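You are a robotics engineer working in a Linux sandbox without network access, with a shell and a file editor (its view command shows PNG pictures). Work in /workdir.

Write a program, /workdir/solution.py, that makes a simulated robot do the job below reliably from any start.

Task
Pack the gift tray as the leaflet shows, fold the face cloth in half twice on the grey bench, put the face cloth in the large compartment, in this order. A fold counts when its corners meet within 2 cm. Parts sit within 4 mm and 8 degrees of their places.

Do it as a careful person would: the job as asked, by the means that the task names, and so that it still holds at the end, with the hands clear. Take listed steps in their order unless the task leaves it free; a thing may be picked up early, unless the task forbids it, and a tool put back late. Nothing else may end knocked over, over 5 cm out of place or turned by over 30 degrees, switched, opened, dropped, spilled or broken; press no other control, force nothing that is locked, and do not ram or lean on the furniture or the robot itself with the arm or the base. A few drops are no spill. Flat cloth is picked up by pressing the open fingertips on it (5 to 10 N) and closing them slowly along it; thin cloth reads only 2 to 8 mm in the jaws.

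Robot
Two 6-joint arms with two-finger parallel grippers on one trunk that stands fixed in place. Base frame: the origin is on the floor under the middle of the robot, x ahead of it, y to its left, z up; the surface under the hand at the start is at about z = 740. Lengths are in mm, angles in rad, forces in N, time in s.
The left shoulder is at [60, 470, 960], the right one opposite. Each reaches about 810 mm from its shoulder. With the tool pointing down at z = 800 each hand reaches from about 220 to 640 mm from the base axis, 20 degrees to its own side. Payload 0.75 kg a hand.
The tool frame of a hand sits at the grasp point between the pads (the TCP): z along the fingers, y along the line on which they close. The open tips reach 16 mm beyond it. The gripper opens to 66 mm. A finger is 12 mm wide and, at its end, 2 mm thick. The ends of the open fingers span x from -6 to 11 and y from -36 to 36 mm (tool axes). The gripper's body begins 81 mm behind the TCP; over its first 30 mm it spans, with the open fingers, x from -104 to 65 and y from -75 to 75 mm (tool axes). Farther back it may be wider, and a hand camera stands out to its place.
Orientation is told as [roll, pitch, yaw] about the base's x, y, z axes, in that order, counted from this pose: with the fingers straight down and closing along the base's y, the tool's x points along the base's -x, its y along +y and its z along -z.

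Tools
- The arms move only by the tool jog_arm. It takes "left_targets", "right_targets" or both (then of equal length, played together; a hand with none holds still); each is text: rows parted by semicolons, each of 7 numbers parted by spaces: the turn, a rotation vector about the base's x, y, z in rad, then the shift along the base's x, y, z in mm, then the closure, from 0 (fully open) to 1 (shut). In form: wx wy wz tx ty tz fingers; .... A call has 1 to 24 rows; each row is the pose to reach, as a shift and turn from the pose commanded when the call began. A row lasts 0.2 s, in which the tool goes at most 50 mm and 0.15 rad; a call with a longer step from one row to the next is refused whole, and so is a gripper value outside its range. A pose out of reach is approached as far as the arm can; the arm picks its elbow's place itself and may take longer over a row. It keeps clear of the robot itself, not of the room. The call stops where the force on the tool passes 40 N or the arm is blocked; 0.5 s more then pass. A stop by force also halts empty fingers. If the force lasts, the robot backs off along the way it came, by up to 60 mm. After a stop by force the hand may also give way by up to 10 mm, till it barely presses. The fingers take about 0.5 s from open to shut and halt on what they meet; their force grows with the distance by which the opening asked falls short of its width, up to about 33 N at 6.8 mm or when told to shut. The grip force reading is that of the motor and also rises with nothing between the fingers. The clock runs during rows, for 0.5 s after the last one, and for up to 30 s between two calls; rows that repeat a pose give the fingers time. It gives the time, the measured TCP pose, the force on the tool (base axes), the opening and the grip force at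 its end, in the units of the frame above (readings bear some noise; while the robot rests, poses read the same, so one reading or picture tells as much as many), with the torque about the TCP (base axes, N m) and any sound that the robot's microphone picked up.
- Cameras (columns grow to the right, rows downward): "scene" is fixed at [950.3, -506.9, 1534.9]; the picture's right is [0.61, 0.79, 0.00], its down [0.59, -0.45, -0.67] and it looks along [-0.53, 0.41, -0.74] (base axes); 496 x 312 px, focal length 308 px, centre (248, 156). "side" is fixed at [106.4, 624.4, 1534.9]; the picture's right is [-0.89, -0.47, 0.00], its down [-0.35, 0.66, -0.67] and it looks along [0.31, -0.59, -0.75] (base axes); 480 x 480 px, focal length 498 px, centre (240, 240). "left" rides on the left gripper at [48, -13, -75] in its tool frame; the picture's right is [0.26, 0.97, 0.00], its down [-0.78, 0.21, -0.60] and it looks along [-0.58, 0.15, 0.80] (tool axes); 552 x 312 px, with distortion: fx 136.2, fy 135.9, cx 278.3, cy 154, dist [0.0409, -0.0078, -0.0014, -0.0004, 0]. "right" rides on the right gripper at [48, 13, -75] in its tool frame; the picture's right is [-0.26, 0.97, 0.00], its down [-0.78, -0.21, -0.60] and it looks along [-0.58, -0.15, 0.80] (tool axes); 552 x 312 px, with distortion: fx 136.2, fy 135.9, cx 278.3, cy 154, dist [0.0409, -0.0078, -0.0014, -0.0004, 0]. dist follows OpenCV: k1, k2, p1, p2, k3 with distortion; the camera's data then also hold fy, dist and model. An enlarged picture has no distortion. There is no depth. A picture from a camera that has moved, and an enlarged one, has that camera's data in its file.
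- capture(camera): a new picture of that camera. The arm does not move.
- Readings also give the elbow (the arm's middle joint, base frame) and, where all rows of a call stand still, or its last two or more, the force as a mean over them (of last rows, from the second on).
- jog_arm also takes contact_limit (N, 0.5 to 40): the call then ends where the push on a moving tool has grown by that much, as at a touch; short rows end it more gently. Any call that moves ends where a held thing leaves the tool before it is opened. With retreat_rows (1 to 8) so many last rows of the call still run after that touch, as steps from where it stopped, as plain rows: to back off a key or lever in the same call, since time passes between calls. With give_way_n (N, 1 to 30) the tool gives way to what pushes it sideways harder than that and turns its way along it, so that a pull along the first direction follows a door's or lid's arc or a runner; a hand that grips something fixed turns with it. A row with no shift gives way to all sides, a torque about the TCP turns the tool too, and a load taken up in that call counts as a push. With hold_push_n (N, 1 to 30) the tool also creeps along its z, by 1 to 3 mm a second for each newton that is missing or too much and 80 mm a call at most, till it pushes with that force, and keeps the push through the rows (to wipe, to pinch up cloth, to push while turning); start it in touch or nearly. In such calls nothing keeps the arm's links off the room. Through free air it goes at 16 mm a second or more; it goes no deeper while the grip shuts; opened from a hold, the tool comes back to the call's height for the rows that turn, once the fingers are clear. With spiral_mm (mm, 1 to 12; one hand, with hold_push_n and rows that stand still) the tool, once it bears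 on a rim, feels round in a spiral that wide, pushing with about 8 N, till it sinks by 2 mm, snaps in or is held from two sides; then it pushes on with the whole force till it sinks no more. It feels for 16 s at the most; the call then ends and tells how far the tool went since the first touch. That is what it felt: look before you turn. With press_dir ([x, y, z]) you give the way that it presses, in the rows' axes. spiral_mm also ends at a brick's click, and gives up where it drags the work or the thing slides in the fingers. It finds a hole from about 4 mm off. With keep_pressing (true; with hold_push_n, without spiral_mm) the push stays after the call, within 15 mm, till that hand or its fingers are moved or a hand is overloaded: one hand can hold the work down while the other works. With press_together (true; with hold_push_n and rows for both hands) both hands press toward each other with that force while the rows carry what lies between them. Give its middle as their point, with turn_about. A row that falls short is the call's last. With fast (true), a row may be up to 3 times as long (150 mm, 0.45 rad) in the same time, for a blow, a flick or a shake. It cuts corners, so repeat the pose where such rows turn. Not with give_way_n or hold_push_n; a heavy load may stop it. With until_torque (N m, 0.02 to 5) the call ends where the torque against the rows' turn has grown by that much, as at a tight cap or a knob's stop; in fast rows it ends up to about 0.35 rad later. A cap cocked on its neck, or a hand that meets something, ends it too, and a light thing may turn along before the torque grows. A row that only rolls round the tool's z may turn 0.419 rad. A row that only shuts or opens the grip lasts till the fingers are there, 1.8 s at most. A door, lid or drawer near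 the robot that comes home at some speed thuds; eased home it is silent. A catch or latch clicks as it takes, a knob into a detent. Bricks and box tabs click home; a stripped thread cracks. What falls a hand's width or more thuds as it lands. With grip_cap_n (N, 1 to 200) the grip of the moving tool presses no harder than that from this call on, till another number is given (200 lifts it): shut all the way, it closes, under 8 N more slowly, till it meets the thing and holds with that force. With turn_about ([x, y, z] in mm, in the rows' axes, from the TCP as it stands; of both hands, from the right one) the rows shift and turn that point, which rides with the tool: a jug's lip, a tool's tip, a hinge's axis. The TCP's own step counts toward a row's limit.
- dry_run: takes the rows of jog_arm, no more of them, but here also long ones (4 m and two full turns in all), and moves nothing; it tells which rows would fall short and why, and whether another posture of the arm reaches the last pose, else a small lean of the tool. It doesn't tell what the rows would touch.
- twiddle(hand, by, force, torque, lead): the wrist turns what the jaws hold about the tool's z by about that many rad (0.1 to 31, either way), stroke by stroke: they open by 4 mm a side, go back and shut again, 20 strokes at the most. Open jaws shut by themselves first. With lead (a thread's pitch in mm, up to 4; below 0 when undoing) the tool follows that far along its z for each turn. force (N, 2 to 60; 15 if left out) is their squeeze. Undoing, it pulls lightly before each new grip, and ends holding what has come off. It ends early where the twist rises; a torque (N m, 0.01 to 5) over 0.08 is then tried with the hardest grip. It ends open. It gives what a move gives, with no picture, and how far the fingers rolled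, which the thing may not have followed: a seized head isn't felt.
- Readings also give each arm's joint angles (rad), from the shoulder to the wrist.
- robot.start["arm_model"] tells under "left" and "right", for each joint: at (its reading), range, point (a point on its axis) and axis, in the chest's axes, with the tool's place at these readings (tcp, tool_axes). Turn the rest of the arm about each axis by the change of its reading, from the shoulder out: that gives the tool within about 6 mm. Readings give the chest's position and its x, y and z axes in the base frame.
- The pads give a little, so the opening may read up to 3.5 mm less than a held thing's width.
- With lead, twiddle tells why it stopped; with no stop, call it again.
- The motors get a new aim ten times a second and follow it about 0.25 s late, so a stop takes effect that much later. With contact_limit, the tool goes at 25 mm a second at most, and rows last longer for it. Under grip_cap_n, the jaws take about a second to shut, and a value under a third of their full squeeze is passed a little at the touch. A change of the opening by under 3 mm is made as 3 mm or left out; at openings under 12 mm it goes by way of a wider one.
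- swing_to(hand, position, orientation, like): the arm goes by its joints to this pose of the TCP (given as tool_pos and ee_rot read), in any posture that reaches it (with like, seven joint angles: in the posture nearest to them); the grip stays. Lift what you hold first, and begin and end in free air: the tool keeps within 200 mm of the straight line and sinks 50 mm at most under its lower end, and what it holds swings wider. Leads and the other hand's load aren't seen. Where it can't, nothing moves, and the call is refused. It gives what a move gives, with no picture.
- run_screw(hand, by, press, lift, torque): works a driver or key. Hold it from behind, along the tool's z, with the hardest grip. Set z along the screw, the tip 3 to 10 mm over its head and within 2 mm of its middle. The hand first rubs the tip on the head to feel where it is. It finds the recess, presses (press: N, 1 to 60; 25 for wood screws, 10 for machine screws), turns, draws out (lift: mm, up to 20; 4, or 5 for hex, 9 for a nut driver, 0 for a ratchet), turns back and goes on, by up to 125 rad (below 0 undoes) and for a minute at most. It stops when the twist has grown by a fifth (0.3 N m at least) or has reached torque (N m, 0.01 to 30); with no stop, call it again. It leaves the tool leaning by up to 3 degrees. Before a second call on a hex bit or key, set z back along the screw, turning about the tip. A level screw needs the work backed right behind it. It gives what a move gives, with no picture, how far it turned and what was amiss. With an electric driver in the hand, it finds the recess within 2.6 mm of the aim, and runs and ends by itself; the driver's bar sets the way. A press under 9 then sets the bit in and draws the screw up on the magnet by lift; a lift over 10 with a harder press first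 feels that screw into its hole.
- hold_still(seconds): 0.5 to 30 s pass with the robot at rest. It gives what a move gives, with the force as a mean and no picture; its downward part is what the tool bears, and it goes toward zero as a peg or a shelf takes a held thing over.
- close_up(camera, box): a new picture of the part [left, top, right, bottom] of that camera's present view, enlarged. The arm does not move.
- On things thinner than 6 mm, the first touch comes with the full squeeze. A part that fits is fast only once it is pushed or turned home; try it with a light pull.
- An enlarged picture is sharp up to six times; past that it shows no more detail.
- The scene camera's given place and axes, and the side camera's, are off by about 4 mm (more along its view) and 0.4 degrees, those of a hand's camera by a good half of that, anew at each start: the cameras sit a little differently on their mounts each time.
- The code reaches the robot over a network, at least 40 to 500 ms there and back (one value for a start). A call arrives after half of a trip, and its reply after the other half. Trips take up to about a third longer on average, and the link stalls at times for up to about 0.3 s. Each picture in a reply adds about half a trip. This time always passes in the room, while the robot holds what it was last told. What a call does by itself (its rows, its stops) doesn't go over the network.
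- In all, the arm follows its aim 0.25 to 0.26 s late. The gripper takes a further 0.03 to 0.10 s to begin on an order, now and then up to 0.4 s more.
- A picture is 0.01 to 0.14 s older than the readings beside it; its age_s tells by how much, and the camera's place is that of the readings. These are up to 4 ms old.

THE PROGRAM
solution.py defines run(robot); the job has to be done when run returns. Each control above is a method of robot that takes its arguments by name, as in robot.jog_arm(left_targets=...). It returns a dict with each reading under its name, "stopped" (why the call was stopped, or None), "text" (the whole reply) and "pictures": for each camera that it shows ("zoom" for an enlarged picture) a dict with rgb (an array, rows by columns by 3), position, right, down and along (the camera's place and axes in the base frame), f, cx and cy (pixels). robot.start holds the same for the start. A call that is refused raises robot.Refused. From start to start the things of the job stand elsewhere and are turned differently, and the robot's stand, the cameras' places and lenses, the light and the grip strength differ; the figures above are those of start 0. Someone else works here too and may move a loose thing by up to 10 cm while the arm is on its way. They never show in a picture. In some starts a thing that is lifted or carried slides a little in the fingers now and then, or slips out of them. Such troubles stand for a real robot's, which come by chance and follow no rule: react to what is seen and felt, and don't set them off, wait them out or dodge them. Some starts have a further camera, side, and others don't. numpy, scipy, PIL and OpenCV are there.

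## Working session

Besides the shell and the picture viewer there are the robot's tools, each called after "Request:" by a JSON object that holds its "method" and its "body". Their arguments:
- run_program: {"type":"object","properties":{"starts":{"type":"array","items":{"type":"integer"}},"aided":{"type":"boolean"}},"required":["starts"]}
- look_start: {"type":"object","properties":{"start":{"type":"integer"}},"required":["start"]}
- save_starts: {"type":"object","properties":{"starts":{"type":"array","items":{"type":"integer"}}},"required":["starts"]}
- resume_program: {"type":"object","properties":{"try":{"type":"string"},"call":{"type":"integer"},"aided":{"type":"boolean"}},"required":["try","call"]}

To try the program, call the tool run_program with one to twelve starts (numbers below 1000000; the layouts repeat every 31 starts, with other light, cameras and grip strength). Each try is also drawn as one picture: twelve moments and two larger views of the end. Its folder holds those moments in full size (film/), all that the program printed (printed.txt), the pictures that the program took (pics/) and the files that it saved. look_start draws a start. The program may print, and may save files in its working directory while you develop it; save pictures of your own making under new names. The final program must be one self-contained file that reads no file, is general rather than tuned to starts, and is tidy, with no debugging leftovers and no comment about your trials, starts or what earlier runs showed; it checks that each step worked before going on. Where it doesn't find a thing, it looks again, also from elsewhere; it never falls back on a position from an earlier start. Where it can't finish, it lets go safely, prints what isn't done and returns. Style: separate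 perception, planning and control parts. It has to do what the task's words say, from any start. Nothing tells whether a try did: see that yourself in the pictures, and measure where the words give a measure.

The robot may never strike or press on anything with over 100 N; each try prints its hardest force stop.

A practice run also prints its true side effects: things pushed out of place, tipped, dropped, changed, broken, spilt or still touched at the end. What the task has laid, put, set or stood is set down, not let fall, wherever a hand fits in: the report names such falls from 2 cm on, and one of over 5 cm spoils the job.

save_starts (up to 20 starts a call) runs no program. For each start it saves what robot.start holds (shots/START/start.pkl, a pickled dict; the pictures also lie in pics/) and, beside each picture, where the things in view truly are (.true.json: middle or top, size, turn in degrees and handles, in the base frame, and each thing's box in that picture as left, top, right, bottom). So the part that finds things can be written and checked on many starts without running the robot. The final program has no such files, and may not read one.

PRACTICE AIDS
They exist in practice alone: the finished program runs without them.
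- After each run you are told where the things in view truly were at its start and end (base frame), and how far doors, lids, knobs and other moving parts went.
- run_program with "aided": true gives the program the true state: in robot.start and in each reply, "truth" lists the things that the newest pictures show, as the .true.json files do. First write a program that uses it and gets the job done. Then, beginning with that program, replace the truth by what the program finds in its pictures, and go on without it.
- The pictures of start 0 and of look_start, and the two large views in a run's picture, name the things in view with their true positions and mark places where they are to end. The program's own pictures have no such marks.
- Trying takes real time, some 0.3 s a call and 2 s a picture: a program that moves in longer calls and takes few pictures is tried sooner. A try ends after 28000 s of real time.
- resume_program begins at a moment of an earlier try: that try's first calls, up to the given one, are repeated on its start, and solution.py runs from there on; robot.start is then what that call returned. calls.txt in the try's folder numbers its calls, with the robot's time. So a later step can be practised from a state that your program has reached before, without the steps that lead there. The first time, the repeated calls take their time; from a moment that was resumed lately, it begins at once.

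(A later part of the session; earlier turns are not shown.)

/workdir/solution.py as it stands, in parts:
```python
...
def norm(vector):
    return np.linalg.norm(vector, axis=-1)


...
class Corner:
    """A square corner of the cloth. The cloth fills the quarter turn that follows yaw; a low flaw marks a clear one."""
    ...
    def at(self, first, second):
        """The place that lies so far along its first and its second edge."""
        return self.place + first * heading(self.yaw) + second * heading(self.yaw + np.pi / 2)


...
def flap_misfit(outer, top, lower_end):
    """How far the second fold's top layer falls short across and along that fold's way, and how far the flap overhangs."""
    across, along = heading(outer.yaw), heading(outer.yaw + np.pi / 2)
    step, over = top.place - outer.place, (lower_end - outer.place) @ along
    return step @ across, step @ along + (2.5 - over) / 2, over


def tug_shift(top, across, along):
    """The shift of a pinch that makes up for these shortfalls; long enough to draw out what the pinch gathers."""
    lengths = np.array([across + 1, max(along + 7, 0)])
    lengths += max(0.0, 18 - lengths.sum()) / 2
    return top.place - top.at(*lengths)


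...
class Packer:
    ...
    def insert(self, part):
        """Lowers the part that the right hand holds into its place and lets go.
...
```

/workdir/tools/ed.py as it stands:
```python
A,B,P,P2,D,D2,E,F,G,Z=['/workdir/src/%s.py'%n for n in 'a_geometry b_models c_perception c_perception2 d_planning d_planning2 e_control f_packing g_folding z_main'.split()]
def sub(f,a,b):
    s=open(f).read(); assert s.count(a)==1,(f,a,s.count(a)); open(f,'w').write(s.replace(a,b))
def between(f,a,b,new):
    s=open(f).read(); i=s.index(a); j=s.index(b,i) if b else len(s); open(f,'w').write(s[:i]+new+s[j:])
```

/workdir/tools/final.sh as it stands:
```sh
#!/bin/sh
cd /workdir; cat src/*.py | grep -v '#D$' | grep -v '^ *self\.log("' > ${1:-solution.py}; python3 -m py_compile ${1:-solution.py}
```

```bash
cd /workdir && PYTHONPATH=tools python3 - <<'P'
from ed import *
sub(D2,'''    lengths += max(0.0, 18 - lengths.sum()) / 2
    return top.place - top.at(*lengths)''','''    return top.place - top.at(*(lengths + max(0.0, 18 - lengths.sum()) / 2))''')
P
tools/final.sh && cp solution.py tmp/final_070.py && python3 - <<'P'
import sys; sys.path.insert(0,'/workdir')
import solution as S, numpy as np
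t=S.Corner(np.array([400.,50.]),np.pi)
print(S.tug_shift(t,10,-3),S.tug_shift(t,0,12),S.flap_misfit(S.Corner(np.array([405.,60.]),np.pi),t,np.array([350.,62.])))
print([1054+l for l in (0,2,5,8,9,12,13,16,17,21,23,29)])
P
cat > an/end.py <<'P'
import sys,re,numpy as np
for l in sys.stdin:
    if not l.strip(): continue
    n,C=l.split(None,1); C=np.array(eval(C)); print(n,'spread %.1f'%np.linalg.norm(C[:,None,:2]-C[:,:2],axis=2).max(),(C[1:]-C[0]).astype(int).tolist())
P
```

```text
[12.5  5.5] [ 1. 19.] (np.float64(4.999999999999999), np.float64(12.249999999999996), np.float64(-1.9999999999999898))
[1054, 1056, 1059, 1062, 1063, 1066, 1067, 1070, 1071, 1075, 1077, 1083]
```

Request:
{"method": "run_program", "body": {"starts": [1054,1056,1059,1062,1063,1066,1067,1070,1071,1075,1077,1083]}}

```text
start 1054: the program ran to its end; ended at 573 s after 415 calls; force stops 0; side effects: none; picture: runs/070_start1054/film.png
truly, at the start (base frame, mm): soap dish middle [383.0, 130.0, 749.0], turned 165.0 degrees; slatted rack middle [374.0, 367.0, 751.0], turned 25.0 degrees; guest soap middle [594.0, 172.0, 751.0], turned 94.0 degrees; tea light middle [515.0, 264.0, 752.0], turned -93.0 degrees; tea light middle [345.0, 278.0, 752.0], turned 81.0 degrees; face cloth middle [447.0, -53.0, 761.0], its own corners [[482.0, 15.0, 743.0], [397.0, -36.0, 743.0], [407.0, -193.0, 743.0], [554.0, -18.0, 744.0]], 35% lying open; grey bench top [682.0, -52.0, 740.0], turned -90.0 degrees; large compartment top [527.0, -352.0, 744.0], turned -90.0 degrees; gift tray middle [477.0, -352.0, 754.0], turned -90.0 degrees
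truly, at the end (base frame, mm): soap dish middle [383.0, -352.0, 753.0], turned 90.0 degrees; slatted rack middle [383.0, -354.0, 759.0], turned -90.0 degrees; guest soap middle [384.0, -355.0, 782.0], turned 90.0 degrees; tea light middle [383.0, -273.0, 756.0], turned -123.0 degrees; tea light middle [383.0, -431.0, 756.0], turned 55.0 degrees; face cloth middle [529.0, -350.0, 757.0], its own corners [[600.0, -297.0, 747.0], [601.0, -294.0, 770.0], [603.0, -288.0, 755.0], [592.0, -285.0, 754.0]], 26% lying open; grey bench top [682.0, -52.0, 740.0], turned -90.0 degrees; large compartment top [527.0, -352.0, 744.0], turned -90.0 degrees; gift tray middle [477.0, -352.0, 754.0], turned -90.0 degrees

start 1056: the program ran to its end; ended at 678 s after 478 calls; force stops 0; side effects: none; picture: runs/070_start1056/film.png
truly, at the start (base frame, mm): soap dish middle [332.0, 244.0, 749.0], turned 38.0 degrees; slatted rack middle [315.0, 426.0, 751.0], turned 102.0 degrees; guest soap middle [497.0, 172.0, 751.0], turned -167.0 degrees; tea light middle [480.0, 304.0, 752.0], turned 33.0 degrees; tea light middle [517.0, 377.0, 752.0], turned 45.0 degrees; face cloth middle [439.0, -68.0, 761.0], its own corners [[454.0, 7.0, 746.0], [382.0, -65.0, 743.0], [433.0, -209.0, 743.0], [532.0, -2.0, 744.0]], 34% lying open; grey bench top [632.0, -52.0, 740.0], turned -90.0 degrees; large compartment top [477.0, -352.0, 744.0], turned -90.0 degrees; gift tray middle [427.0, -352.0, 754.0], turned -90.0 degrees
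truly, at the end (base frame, mm): soap dish middle [327.0, -354.0, 753.0], turned -90.0 degrees; slatted rack middle [327.0, -355.0, 759.0], turned 89.0 degrees; guest soap middle [328.0, -354.0, 782.0], turned 90.0 degrees; tea light middle [327.0, -434.0, 756.0], turned 6.0 degrees; tea light middle [327.0, -275.0, 756.0], turned -16.0 degrees; face cloth middle [473.0, -351.0, 757.0], its own corners [[539.0, -292.0, 747.0], [541.0, -290.0, 768.0], [542.0, -283.0, 758.0], [533.0, -283.0, 750.0]], 27% lying open; grey bench top [632.0, -52.0, 740.0], turned -90.0 degrees; large compartment top [471.0, -354.0, 744.0], turned -90.0 degrees; gift tray middle [421.0, -354.0, 754.0], turned -90.0 degrees

start 1059: the program ran to its end; ended at 565 s after 428 calls; force stops 0; side effects: none; picture: runs/070_start1059/film.png
truly, at the start (base frame, mm): soap dish middle [408.0, 93.0, 749.0], turned 11.0 degrees; slatted rack middle [353.0, 273.0, 751.0], turned 177.0 degrees; guest soap middle [544.0, 110.0, 751.0], turned -179.0 degrees; tea light middle [293.0, 75.0, 752.0], turned -124.0 degrees; tea light middle [478.0, 345.0, 752.0], turned 126.0 degrees; face cloth middle [427.0, -80.0, 761.0], its own corners [[446.0, -6.0, 745.0], [372.0, -73.0, 743.0], [415.0, -223.0, 743.0], [520.0, -17.0, 744.0]], 35% lying open; grey bench top [632.0, -52.0, 740.0], turned -90.0 degrees; large compartment top [477.0, -352.0, 744.0], turned -90.0 degrees; gift tray middle [427.0, -352.0, 754.0], turned -90.0 degrees
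truly, at the end (base frame, mm): soap dish middle [330.0, -353.0, 753.0], turned -90.0 degrees; slatted rack middle [330.0, -354.0, 759.0], turned 90.0 degrees; guest soap middle [330.0, -354.0, 782.0], turned 90.0 degrees; tea light middle [331.0, -274.0, 756.0], turned -94.0 degrees; tea light middle [332.0, -433.0, 756.0], turned 97.0 degrees; face cloth middle [478.0, -350.0, 757.0], its own corners [[547.0, -295.0, 747.0], [548.0, -290.0, 768.0], [550.0, -286.0, 756.0], [539.0, -283.0, 752.0]], 27% lying open; grey bench top [632.0, -52.0, 740.0], turned -90.0 degrees; large compartment top [475.0, -352.0, 744.0], turned -90.0 degrees; gift tray middle [425.0, -353.0, 754.0], turned -90.0 degrees

start 1062: the program ran to its end; ended at 545 s after 373 calls; force stops 0; side effects: none; picture: runs/070_start1062/film.png
truly, at the start (base frame, mm): soap dish middle [316.0, -28.0, 749.0], turned 107.0 degrees; slatted rack middle [354.0, 198.0, 751.0], turned 121.0 degrees; guest soap middle [535.0, 95.0, 751.0], turned 73.0 degrees; tea light middle [620.0, 286.0, 752.0], turned -39.0 degrees; tea light middle [402.0, 27.0, 752.0], turned 39.0 degrees; face cloth middle [431.0, -125.0, 762.0], its own corners [[456.0, -53.0, 747.0], [377.0, -116.0, 743.0], [407.0, -265.0, 743.0], [523.0, -68.0, 744.0]], 33% lying open; grey bench top [632.0, -102.0, 740.0], turned -90.0 degrees; large compartment top [477.0, -402.0, 744.0], turned -90.0 degrees; gift tray middle [427.0, -402.0, 754.0], turned -90.0 degrees; gift leaflet middle [756.0, -147.0, 873.0], turned -81.0 degrees
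truly, at the end (base frame, mm): soap dish middle [331.0, -402.0, 753.0], turned 90.0 degrees; slatted rack middle [332.0, -405.0, 759.0], turned 90.0 degrees; guest soap middle [331.0, -405.0, 782.0], turned 89.0 degrees; tea light middle [332.0, -323.0, 756.0], turned -92.0 degrees; tea light middle [331.0, -483.0, 756.0], turned -111.0 degrees; face cloth middle [474.0, -397.0, 758.0], its own corners [[542.0, -337.0, 747.0], [546.0, -336.0, 771.0], [537.0, -325.0, 759.0], [537.0, -334.0, 752.0]], 27% lying open; grey bench top [632.0, -102.0, 740.0], turned -90.0 degrees; large compartment top [476.0, -403.0, 744.0], turned -90.0 degrees; gift tray middle [426.0, -402.0, 754.0], turned -90.0 degrees

start 1063: the program ran to its end; ended at 1350 s after 753 calls; force stops 0; side effects: none; picture: runs/070_start1063/film.png
truly, at the start (base frame, mm): soap dish middle [407.0, 22.0, 749.0], turned -84.0 degrees; slatted rack middle [388.0, 317.0, 751.0], turned -159.0 degrees; guest soap middle [448.0, 139.0, 751.0], turned 48.0 degrees; tea light middle [479.0, 419.0, 752.0], turned -105.0 degrees; tea light middle [522.0, 243.0, 752.0], turned 82.0 degrees; face cloth middle [490.0, -44.0, 761.0], its own corners [[516.0, 14.0, 743.0], [415.0, -31.0, 743.0], [496.0, -185.0, 743.0], [597.0, 5.0, 744.0]], 37% lying open; grey bench top [682.0, -52.0, 740.0], turned -90.0 degrees; large compartment top [527.0, -352.0, 744.0], turned -90.0 degrees; gift tray middle [477.0, -352.0, 754.0], turned -90.0 degrees
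truly, at the end (base frame, mm): soap dish middle [384.0, -351.0, 753.0], turned -89.0 degrees; slatted rack middle [384.0, -352.0, 759.0], turned 90.0 degrees; guest soap middle [384.0, -351.0, 782.0], turned -90.0 degrees; tea light middle [383.0, -273.0, 756.0], turned -172.0 degrees; tea light middle [383.0, -432.0, 756.0], turned 52.0 degrees; face cloth middle [528.0, -344.0, 757.0], its own corners [[590.0, -270.0, 751.0], [597.0, -282.0, 747.0], [590.0, -284.0, 768.0], [594.0, -277.0, 759.0]], 27% lying open; grey bench top [682.0, -52.0, 740.0], turned -90.0 degrees; large compartment top [527.0, -352.0, 744.0], turned -90.0 degrees; gift tray middle [477.0, -352.0, 754.0], turned -90.0 degrees

start 1066: the program ran to its end; ended at 593 s after 433 calls; force stops 0; side effects: none; picture: runs/070_start1066/film.png
truly, at the start (base frame, mm): soap dish middle [387.0, 22.0, 749.0], turned -8.0 degrees; slatted rack middle [424.0, 271.0, 751.0], turned -164.0 degrees; guest soap middle [395.0, 113.0, 751.0], turned 79.0 degrees; tea light middle [575.0, 26.0, 752.0], turned 81.0 degrees; tea light middle [582.0, 264.0, 752.0], turned 93.0 degrees; face cloth middle [522.0, -114.0, 762.0], its own corners [[543.0, -42.0, 748.0], [466.0, -111.0, 743.0], [516.0, -254.0, 743.0], [605.0, -50.0, 746.0]], 33% lying open; grey bench top [682.0, -152.0, 740.0], turned -90.0 degrees; large compartment top [527.0, -452.0, 744.0], turned -90.0 degrees; gift tray middle [477.0, -452.0, 754.0], turned -90.0 degrees
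truly, at the end (base frame, mm): soap dish middle [381.0, -452.0, 753.0], turned 90.0 degrees; slatted rack middle [381.0, -454.0, 759.0], turned 90.0 degrees; guest soap middle [381.0, -453.0, 782.0], turned 90.0 degrees; tea light middle [381.0, -372.0, 756.0], turned 53.0 degrees; tea light middle [381.0, -533.0, 756.0], turned -136.0 degrees; face cloth middle [525.0, -452.0, 757.0], its own corners [[594.0, -398.0, 747.0], [593.0, -389.0, 766.0], [593.0, -381.0, 759.0], [591.0, -389.0, 753.0]], 27% lying open; grey bench top [682.0, -152.0, 740.0], turned -90.0 degrees; large compartment top [525.0, -452.0, 744.0], turned -90.0 degrees; gift tray middle [475.0, -452.0, 754.0], turned -90.0 degrees

start 1067: the program ran to its end; ended at 669 s after 428 calls; force stops 0; side effects: none; picture: runs/070_start1067/film.png
truly, at the start (base frame, mm): soap dish middle [351.0, 146.0, 749.0], turned -165.0 degrees; slatted rack middle [507.0, 177.0, 751.0], turned 100.0 degrees; guest soap middle [541.0, 319.0, 751.0], turned -126.0 degrees; tea light middle [429.0, 360.0, 752.0], turned -122.0 degrees; tea light middle [338.0, -3.0, 752.0], turned 3.0 degrees; face cloth middle [408.0, -130.0, 760.0], its own corners [[426.0, -57.0, 749.0], [350.0, -125.0, 743.0], [396.0, -271.0, 743.0], [487.0, -63.0, 745.0]], 34% lying open; grey bench top [632.0, -102.0, 740.0], turned -90.0 degrees; large compartment top [477.0, -402.0, 744.0], turned -90.0 degrees; gift tray middle [427.0, -402.0, 754.0], turned -90.0 degrees; gift leaflet middle [701.0, -41.0, 873.0], turned -97.0 degrees
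truly, at the end (base frame, mm): soap dish middle [329.0, -403.0, 753.0], turned 90.0 degrees; slatted rack middle [331.0, -404.0, 759.0], turned 89.0 degrees; guest soap middle [330.0, -404.0, 782.0], turned 90.0 degrees; tea light middle [331.0, -324.0, 756.0], turned 177.0 degrees; tea light middle [330.0, -482.0, 756.0], turned -147.0 degrees; face cloth middle [475.0, -400.0, 757.0], its own corners [[540.0, -339.0, 748.0], [540.0, -335.0, 768.0], [541.0, -330.0, 759.0], [534.0, -328.0, 754.0]], 26% lying open; large compartment top [474.0, -403.0, 744.0], turned -90.0 degrees; gift tray middle [424.0, -403.0, 754.0], turned -90.0 degrees

start 1070: the program ran to its end; ended at 613 s after 413 calls; force stops 0; side effects: none; picture: runs/070_start1070/film.png
truly, at the start (base frame, mm): soap dish middle [515.0, 110.0, 749.0], turned -140.0 degrees; slatted rack middle [444.0, 419.0, 751.0], turned -107.0 degrees; guest soap middle [424.0, 260.0, 751.0], turned -41.0 degrees; tea light middle [318.0, 69.0, 752.0], turned -60.0 degrees; tea light middle [341.0, 145.0, 752.0], turned 164.0 degrees; face cloth middle [519.0, -56.0, 761.0], its own corners [[530.0, 21.0, 747.0], [461.0, -53.0, 743.0], [518.0, -198.0, 743.0], [595.0, 15.0, 744.0]], 35% lying open; grey bench top [632.0, -52.0, 740.0], turned -90.0 degrees; large compartment top [477.0, -352.0, 744.0], turned -90.0 degrees; gift tray middle [427.0, -352.0, 754.0], turned -90.0 degrees; gift leaflet middle [776.0, -163.0, 873.0], turned -109.0 degrees
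truly, at the end (base frame, mm): soap dish middle [334.0, -354.0, 753.0], turned 90.0 degrees; slatted rack middle [333.0, -355.0, 759.0], turned 90.0 degrees; guest soap middle [334.0, -354.0, 782.0], turned -89.0 degrees; tea light middle [334.0, -274.0, 756.0], turned -31.0 degrees; tea light middle [334.0, -433.0, 756.0], turned 133.0 degrees; face cloth middle [475.0, -355.0, 757.0], its own corners [[544.0, -298.0, 747.0], [539.0, -297.0, 770.0], [546.0, -289.0, 758.0], [537.0, -286.0, 754.0]], 27% lying open; grey bench top [632.0, -52.0, 740.0], turned -90.0 degrees; large compartment top [477.0, -352.0, 744.0], turned -90.0 degrees; gift tray middle [427.0, -352.0, 754.0], turned -90.0 degrees

start 1071: the program ran to its end; ended at 945 s after 643 calls; force stops 0; side effects: none; picture: runs/070_start1071/film.png
truly, at the start (base frame, mm): soap dish middle [379.0, 116.0, 749.0], turned -85.0 degrees; slatted rack middle [579.0, 144.0, 751.0], turned -46.0 degrees; guest soap middle [327.0, 271.0, 751.0], turned -138.0 degrees; tea light middle [536.0, 360.0, 752.0], turned 98.0 degrees; tea light middle [508.0, 261.0, 752.0], turned 3.0 degrees; face cloth middle [512.0, -18.0, 760.0], its own corners [[496.0, 57.0, 743.0], [458.0, -31.0, 743.0], [549.0, -155.0, 743.0], [570.0, 74.0, 743.0]], 33% lying open; grey bench top [682.0, -52.0, 740.0], turned -90.0 degrees; large compartment top [527.0, -352.0, 744.0], turned -90.0 degrees
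truly, at the end (base frame, mm): soap dish middle [377.0, -354.0, 753.0], turned -91.0 degrees; slatted rack middle [377.0, -355.0, 759.0], turned -91.0 degrees; guest soap middle [377.0, -354.0, 782.0], turned 89.0 degrees; tea light middle [379.0, -273.0, 756.0], turned 40.0 degrees; tea light middle [377.0, -434.0, 756.0], turned -26.0 degrees; face cloth middle [521.0, -349.0, 756.0], its own corners [[595.0, -289.0, 752.0], [601.0, -287.0, 758.0], [590.0, -299.0, 764.0], [584.0, -292.0, 747.0]], 28% lying open; grey bench top [682.0, -52.0, 740.0], turned -90.0 degrees; large compartment top [521.0, -354.0, 744.0], turned -90.0 degrees; gift tray middle [471.0, -354.0, 754.0], turned -90.0 degrees

start 1075: the program ran to its end; ended at 648 s after 472 calls; force stops 0; side effects: none; picture: runs/070_start1075/film.png
truly, at the start (base frame, mm): soap dish middle [291.0, 317.0, 749.0], turned 97.0 degrees; slatted rack middle [424.0, 365.0, 751.0], turned -14.0 degrees; guest soap middle [508.0, 270.0, 751.0], turned -166.0 degrees; tea light middle [290.0, 114.0, 752.0], turned -175.0 degrees; tea light middle [362.0, 540.0, 752.0], turned 62.0 degrees; face cloth middle [446.0, 37.0, 762.0], its own corners [[481.0, 110.0, 743.0], [399.0, 52.0, 743.0], [407.0, -98.0, 743.0], [548.0, 76.0, 745.0]], 32% lying open; grey bench top [632.0, -2.0, 740.0], turned -90.0 degrees; large compartment top [477.0, -302.0, 744.0], turned -90.0 degrees; gift tray middle [427.0, -302.0, 754.0], turned -90.0 degrees
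truly, at the end (base frame, mm): soap dish middle [326.0, -309.0, 753.0], turned 90.0 degrees; slatted rack middle [326.0, -308.0, 759.0], turned -90.0 degrees; guest soap middle [326.0, -310.0, 782.0], turned 90.0 degrees; tea light middle [327.0, -228.0, 756.0], turned -149.0 degrees; tea light middle [327.0, -388.0, 756.0], turned 3.0 degrees; face cloth middle [469.0, -306.0, 757.0], its own corners [[535.0, -240.0, 748.0], [534.0, -250.0, 771.0], [532.0, -236.0, 761.0], [530.0, -237.0, 755.0]], 26% lying open; grey bench top [632.0, -2.0, 740.0], turned -90.0 degrees; large compartment top [471.0, -306.0, 744.0], turned -90.0 degrees; gift tray middle [421.0, -307.0, 754.0], turned -90.0 degrees

start 1077: the program ran to its end; ended at 2729 s after 1314 calls; force stops 0; side effects: none; picture: runs/070_start1077/film.png
truly, at the start (base frame, mm): soap dish middle [409.0, 30.0, 749.0], turned 7.0 degrees; slatted rack middle [327.0, 191.0, 751.0], turned 144.0 degrees; guest soap middle [489.0, 143.0, 751.0], turned -27.0 degrees; tea light middle [368.0, -106.0, 752.0], turned 163.0 degrees; tea light middle [435.0, 334.0, 752.0], turned 76.0 degrees; face cloth middle [507.0, -134.0, 760.0], its own corners [[511.0, -58.0, 745.0], [449.0, -134.0, 743.0], [502.0, -277.0, 743.0], [594.0, -59.0, 744.0]], 35% lying open; grey bench top [632.0, -152.0, 740.0], turned -90.0 degrees; large compartment top [477.0, -452.0, 744.0], turned -90.0 degrees; gift tray middle [427.0, -452.0, 754.0], turned -90.0 degrees
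truly, at the end (base frame, mm): soap dish middle [332.0, -454.0, 753.0], turned 90.0 degrees; slatted rack middle [333.0, -455.0, 759.0], turned 89.0 degrees; guest soap middle [333.0, -455.0, 782.0], turned -89.0 degrees; tea light middle [333.0, -532.0, 756.0], turned 12.0 degrees; tea light middle [332.0, -372.0, 756.0], turned 45.0 degrees; face cloth middle [474.0, -444.0, 757.0], its own corners [[533.0, -374.0, 753.0], [540.0, -380.0, 747.0], [537.0, -384.0, 766.0], [534.0, -372.0, 759.0]], 26% lying open; grey bench top [632.0, -152.0, 740.0], turned -90.0 degrees; large compartment top [477.0, -452.0, 744.0], turned -90.0 degrees; gift tray middle [427.0, -452.0, 754.0], turned -90.0 degrees

start 1083: the program ran to its end; ended at 546 s after 398 calls; force stops 1, the hardest at 40 N; side effects: none; picture: runs/070_start1083/film.png
truly, at the start (base frame, mm): soap dish middle [429.0, 263.0, 749.0], turned -88.0 degrees; slatted rack middle [488.0, 420.0, 751.0], turned 103.0 degrees; guest soap middle [501.0, 71.0, 751.0], turned 35.0 degrees; tea light middle [310.0, 187.0, 752.0], turned 70.0 degrees; tea light middle [532.0, 263.0, 752.0], turned -94.0 degrees; face cloth middle [491.0, -111.0, 761.0], its own corners [[506.0, -35.0, 747.0], [435.0, -110.0, 743.0], [487.0, -253.0, 743.0], [569.0, -44.0, 746.0]], 34% lying open; grey bench top [632.0, -102.0, 740.0], turned -90.0 degrees; large compartment top [477.0, -402.0, 744.0], turned -90.0 degrees; gift tray middle [427.0, -402.0, 754.0], turned -90.0 degrees
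truly, at the end (base frame, mm): soap dish middle [333.0, -402.0, 753.0], turned -90.0 degrees; slatted rack middle [332.0, -404.0, 759.0], turned 90.0 degrees; guest soap middle [333.0, -403.0, 782.0], turned -91.0 degrees; tea light middle [334.0, -323.0, 756.0], turned 40.0 degrees; tea light middle [333.0, -482.0, 756.0], turned 116.0 degrees; face cloth middle [477.0, -403.0, 757.0], its own corners [[544.0, -339.0, 747.0], [548.0, -347.0, 768.0], [544.0, -335.0, 758.0], [539.0, -336.0, 753.0]], 27% lying open; grey bench top [632.0, -102.0, 740.0], turned -90.0 degrees; large compartment top [477.0, -402.0, 744.0], turned -90.0 degrees; gift tray middle [427.0, -402.0, 754.0], turned -90.0 degrees
```

```bash
cd /workdir; cmp solution.py tmp/final_070.py && echo same; ls -d runs/070_*; for d in runs/070_*; do echo "== $d"; tail -n 5 $d/printed.txt; done
```

```text
same
runs/070_start1054
runs/070_start1056
runs/070_start1059
runs/070_start1062
runs/070_start1063
runs/070_start1066
runs/070_start1067
runs/070_start1070
runs/070_start1071
runs/070_start1075
runs/070_start1077
runs/070_start1083
== runs/070_start1054
== runs/070_start1056
== runs/070_start1059
== runs/070_start1062
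== runs/070_start1063
== runs/070_start1066
== runs/070_start1067
== runs/070_start1070
== runs/070_start1071
== runs/070_start1075
== runs/070_start1077
== runs/070_start1083
```

```bash
cd /workdir; ls runs/070_start1077 runs/070_start1077/film | head -40; wc -c runs/070_*/printed.txt; for s in 1063 1071 1077 1083; do tail -n 2 runs/070_start$s/calls.txt | cut -c1-200; done
```

```text
runs/070_start1077:
calls.txt
film
film.png
pics
printed.txt
solution.py

runs/070_start1077/film:
00_0s.png
01_49s.png
02_136s.png
03_223s.png
04_439s.png
05_682s.png
06_948s.png
07_1175s.png
08_1611s.png
09_1985s.png
10_2577s.png
11_2729s.png
0 runs/070_start1054/printed.txt
0 runs/070_start1056/printed.txt
0 runs/070_start1059/printed.txt
0 runs/070_start1062/printed.txt
0 runs/070_start1063/printed.txt
0 runs/070_start1066/printed.txt
0 runs/070_start1067/printed.txt
0 runs/070_start1070/printed.txt
0 runs/070_start1071/printed.txt
0 runs/070_start1075/printed.txt
0 runs/070_start1077/printed.txt
0 runs/070_start1083/printed.txt
0 total
752 1345.4 s close_up
753 1349.9 s jog_arm
642 940.9 s close_up
643 944.9 s jog_arm
1313 2723.8 s close_up
1314 2728.5 s jog_arm
397 541.8 s close_up
398 546.0 s jog_arm
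```

View /workdir/runs/070_start1077/film.png

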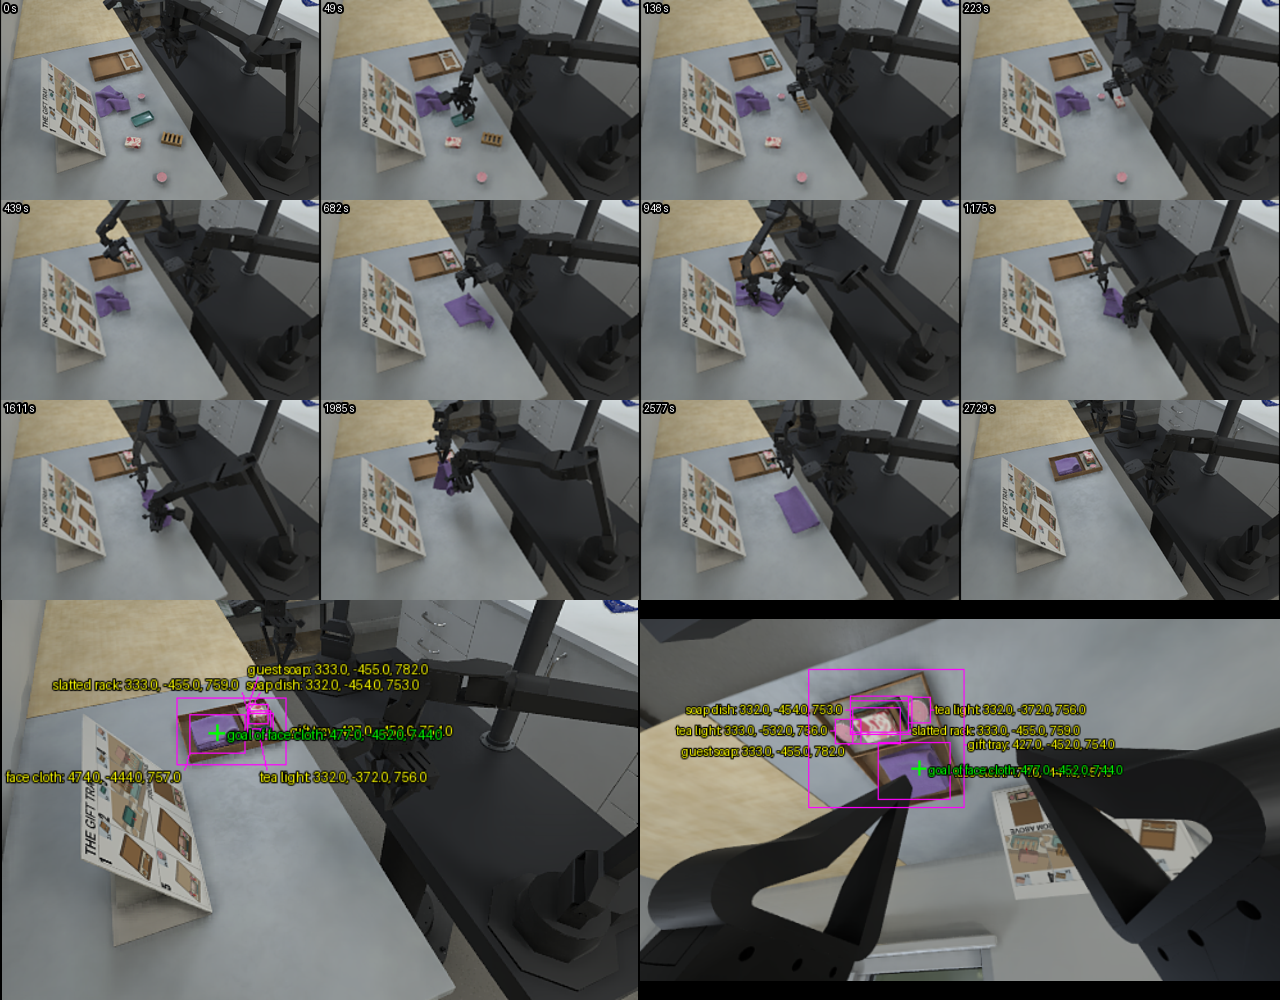

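View /workdir/runs/070_start1063/film.png

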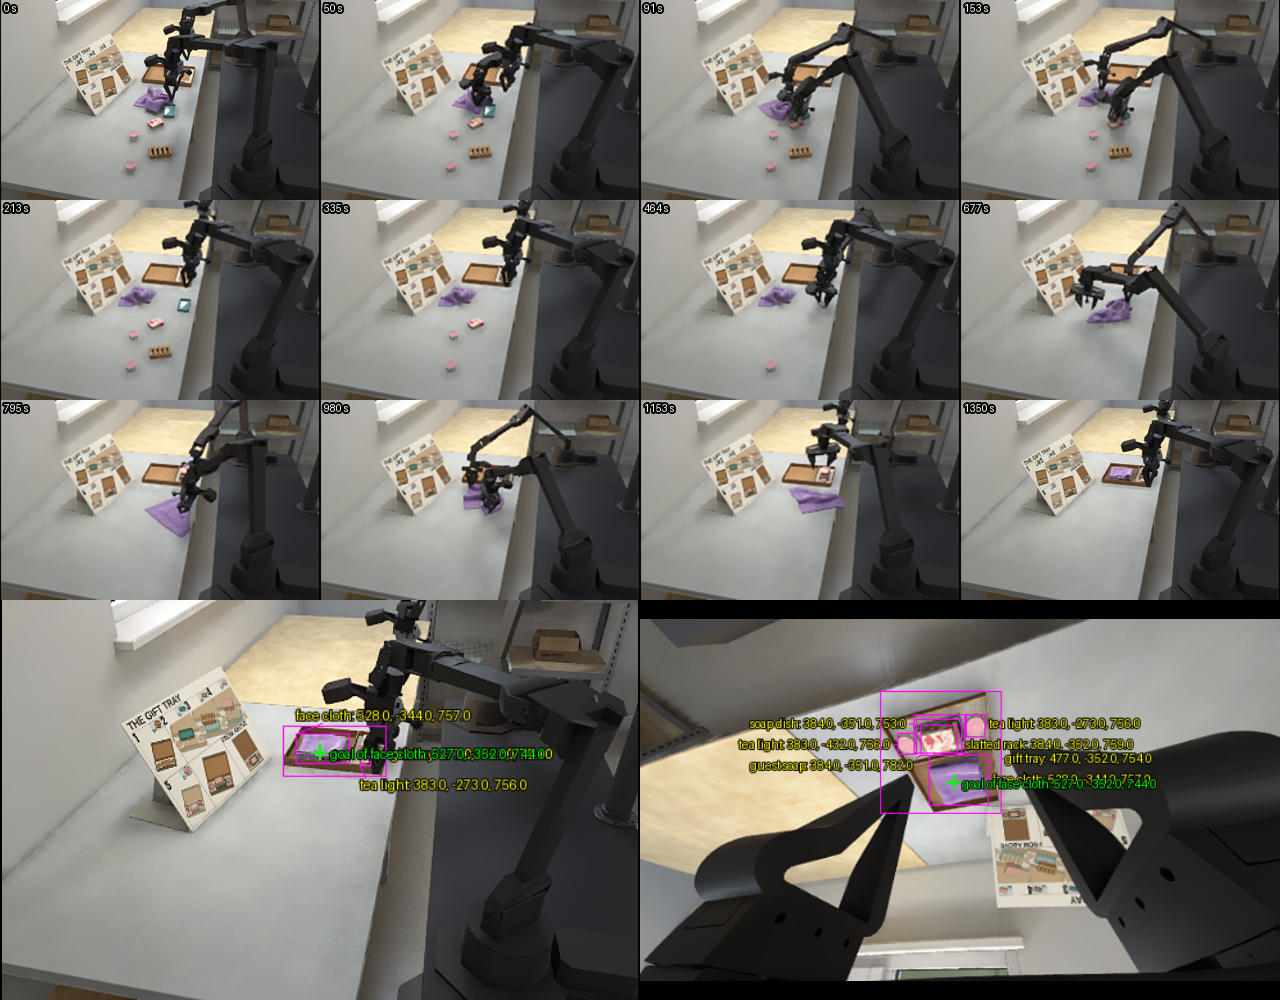

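View /workdir/runs/070_start1071/film.png

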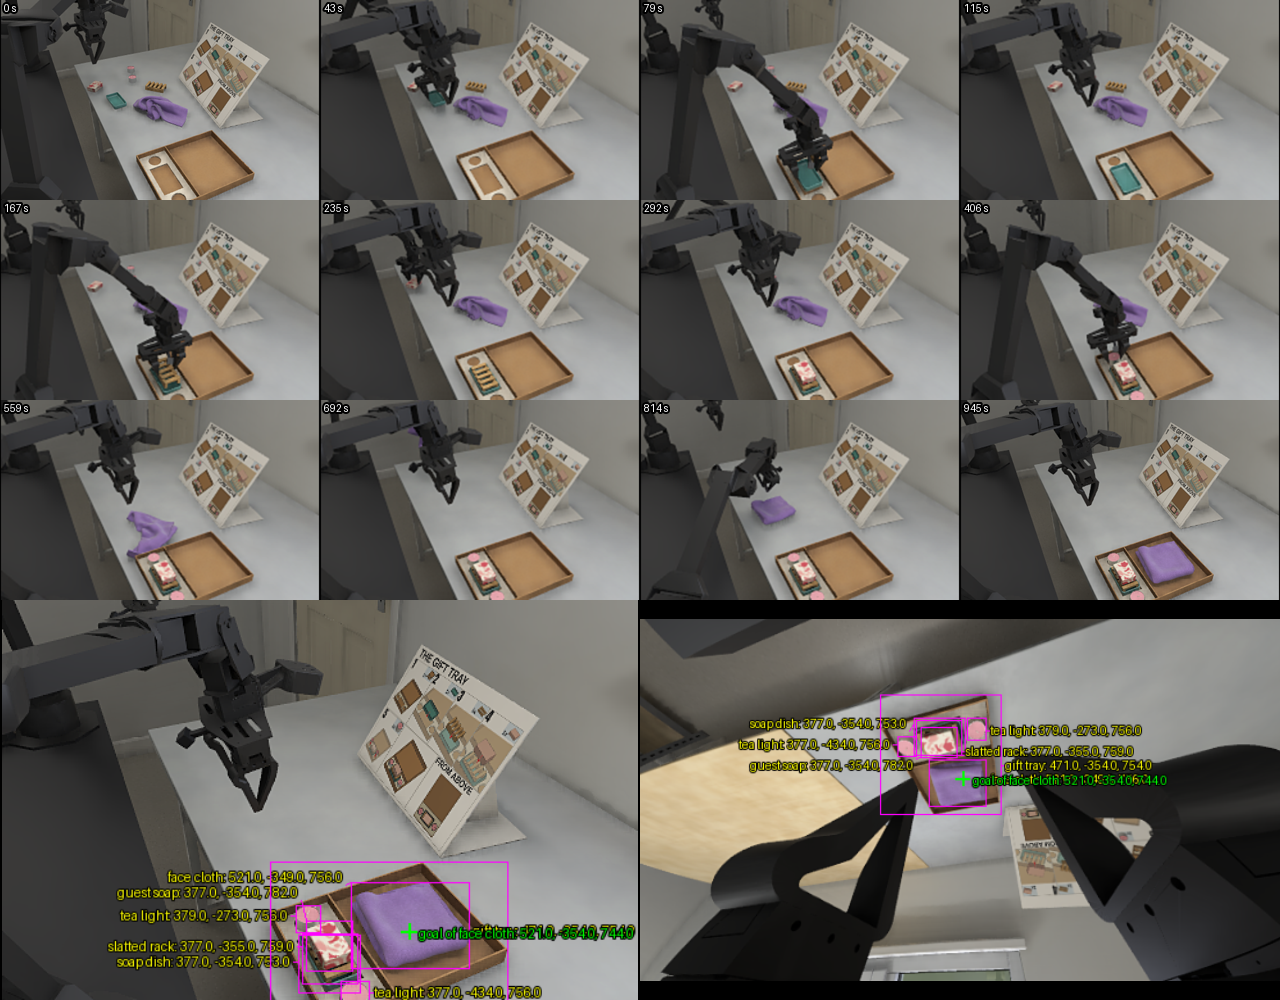

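View /workdir/runs/070_start1083/film.png

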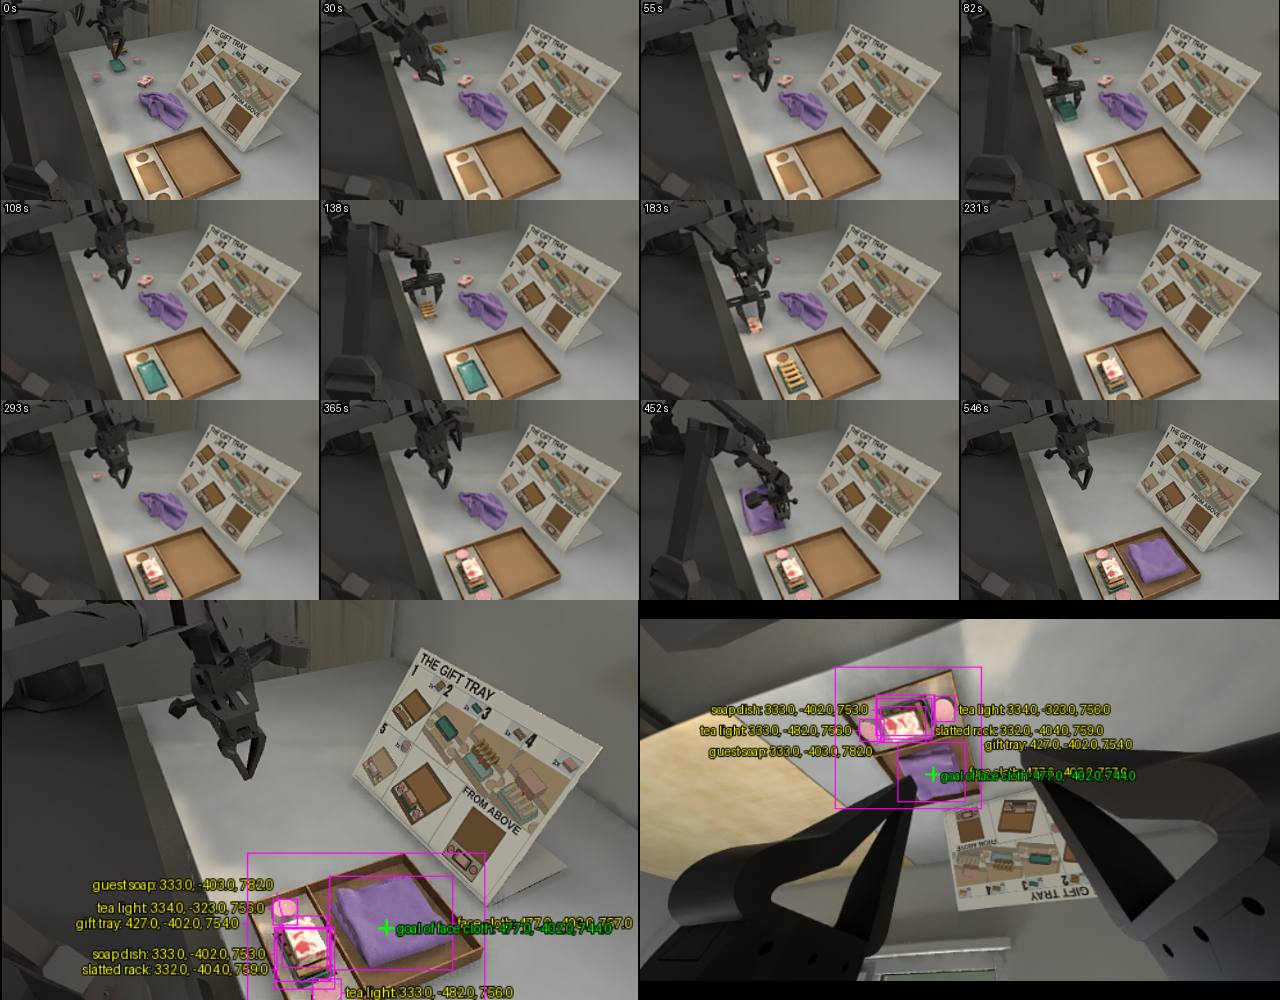

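```bash
cd /workdir; python3 -m py_compile solution.py && echo compiles; cmp solution.py runs/070_start1083/solution.py && echo "same as tried"; grep -n "^import\|^from" solution.py; echo ---; grep -n -i "open(\|imread\|imwrite\|pickle\|np.load\|truth\|\.save(\|debug\|trial\|earlier run\|start [0-9]\|TODO" solution.py; echo ---; grep -n "print(" solution.py; echo ---; grep -n "^# " solution.py | head -40; sed -n 1,30p solution.py
```

```text
compiles
same as tried
6:import itertools
7:from collections import namedtuple
9:import cv2
10:import numpy as np
11:from scipy import ndimage, signal
12:from scipy.spatial import ConvexHull
13:from scipy.spatial.transform import Rotation
---
---
2179:            print("Not done: the corners of the face cloth may lie more than 2 cm apart.")
2231:        print("Not done: %s (%s)." % ("; ".join(name for name, _ in steps), trouble))
---
23:# ======================================================================== geometry
184:# ================================================================= the things' shapes
259:# ====================================================================== perception
861:# ======================================================================== planning
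1176:# ========================================================================= control
1322:# ========================================================================= the job
"""Pack the gift tray, fold the face cloth twice and lay it in the large compartment.

Lengths are in mm and angles in rad. A frame is a 4 x 4 matrix. A pose is the vector
[x, y, z, yaw, lean_x, lean_y] of the fingertips of a tool that points down but for its lean.
"""
import itertools
from collections import namedtuple

import cv2
import numpy as np
from scipy import ndimage, signal
from scipy.spatial import ConvexHull
from scipy.spatial.transform import Rotation

BENCH = 740.0
HANDS = ("left", "right")


class Trouble(Exception):
    """A step that could not be done."""


# ======================================================================== geometry

UP = np.array([0.0, 0.0, 1.0])
TOOL_DOWN = np.diag([-1.0, 1.0, -1.0])
FINGERTIPS = np.array([3.3, 0.0, 16.0])
WRIST = np.array([0.0, 0.0, -200.0])
```

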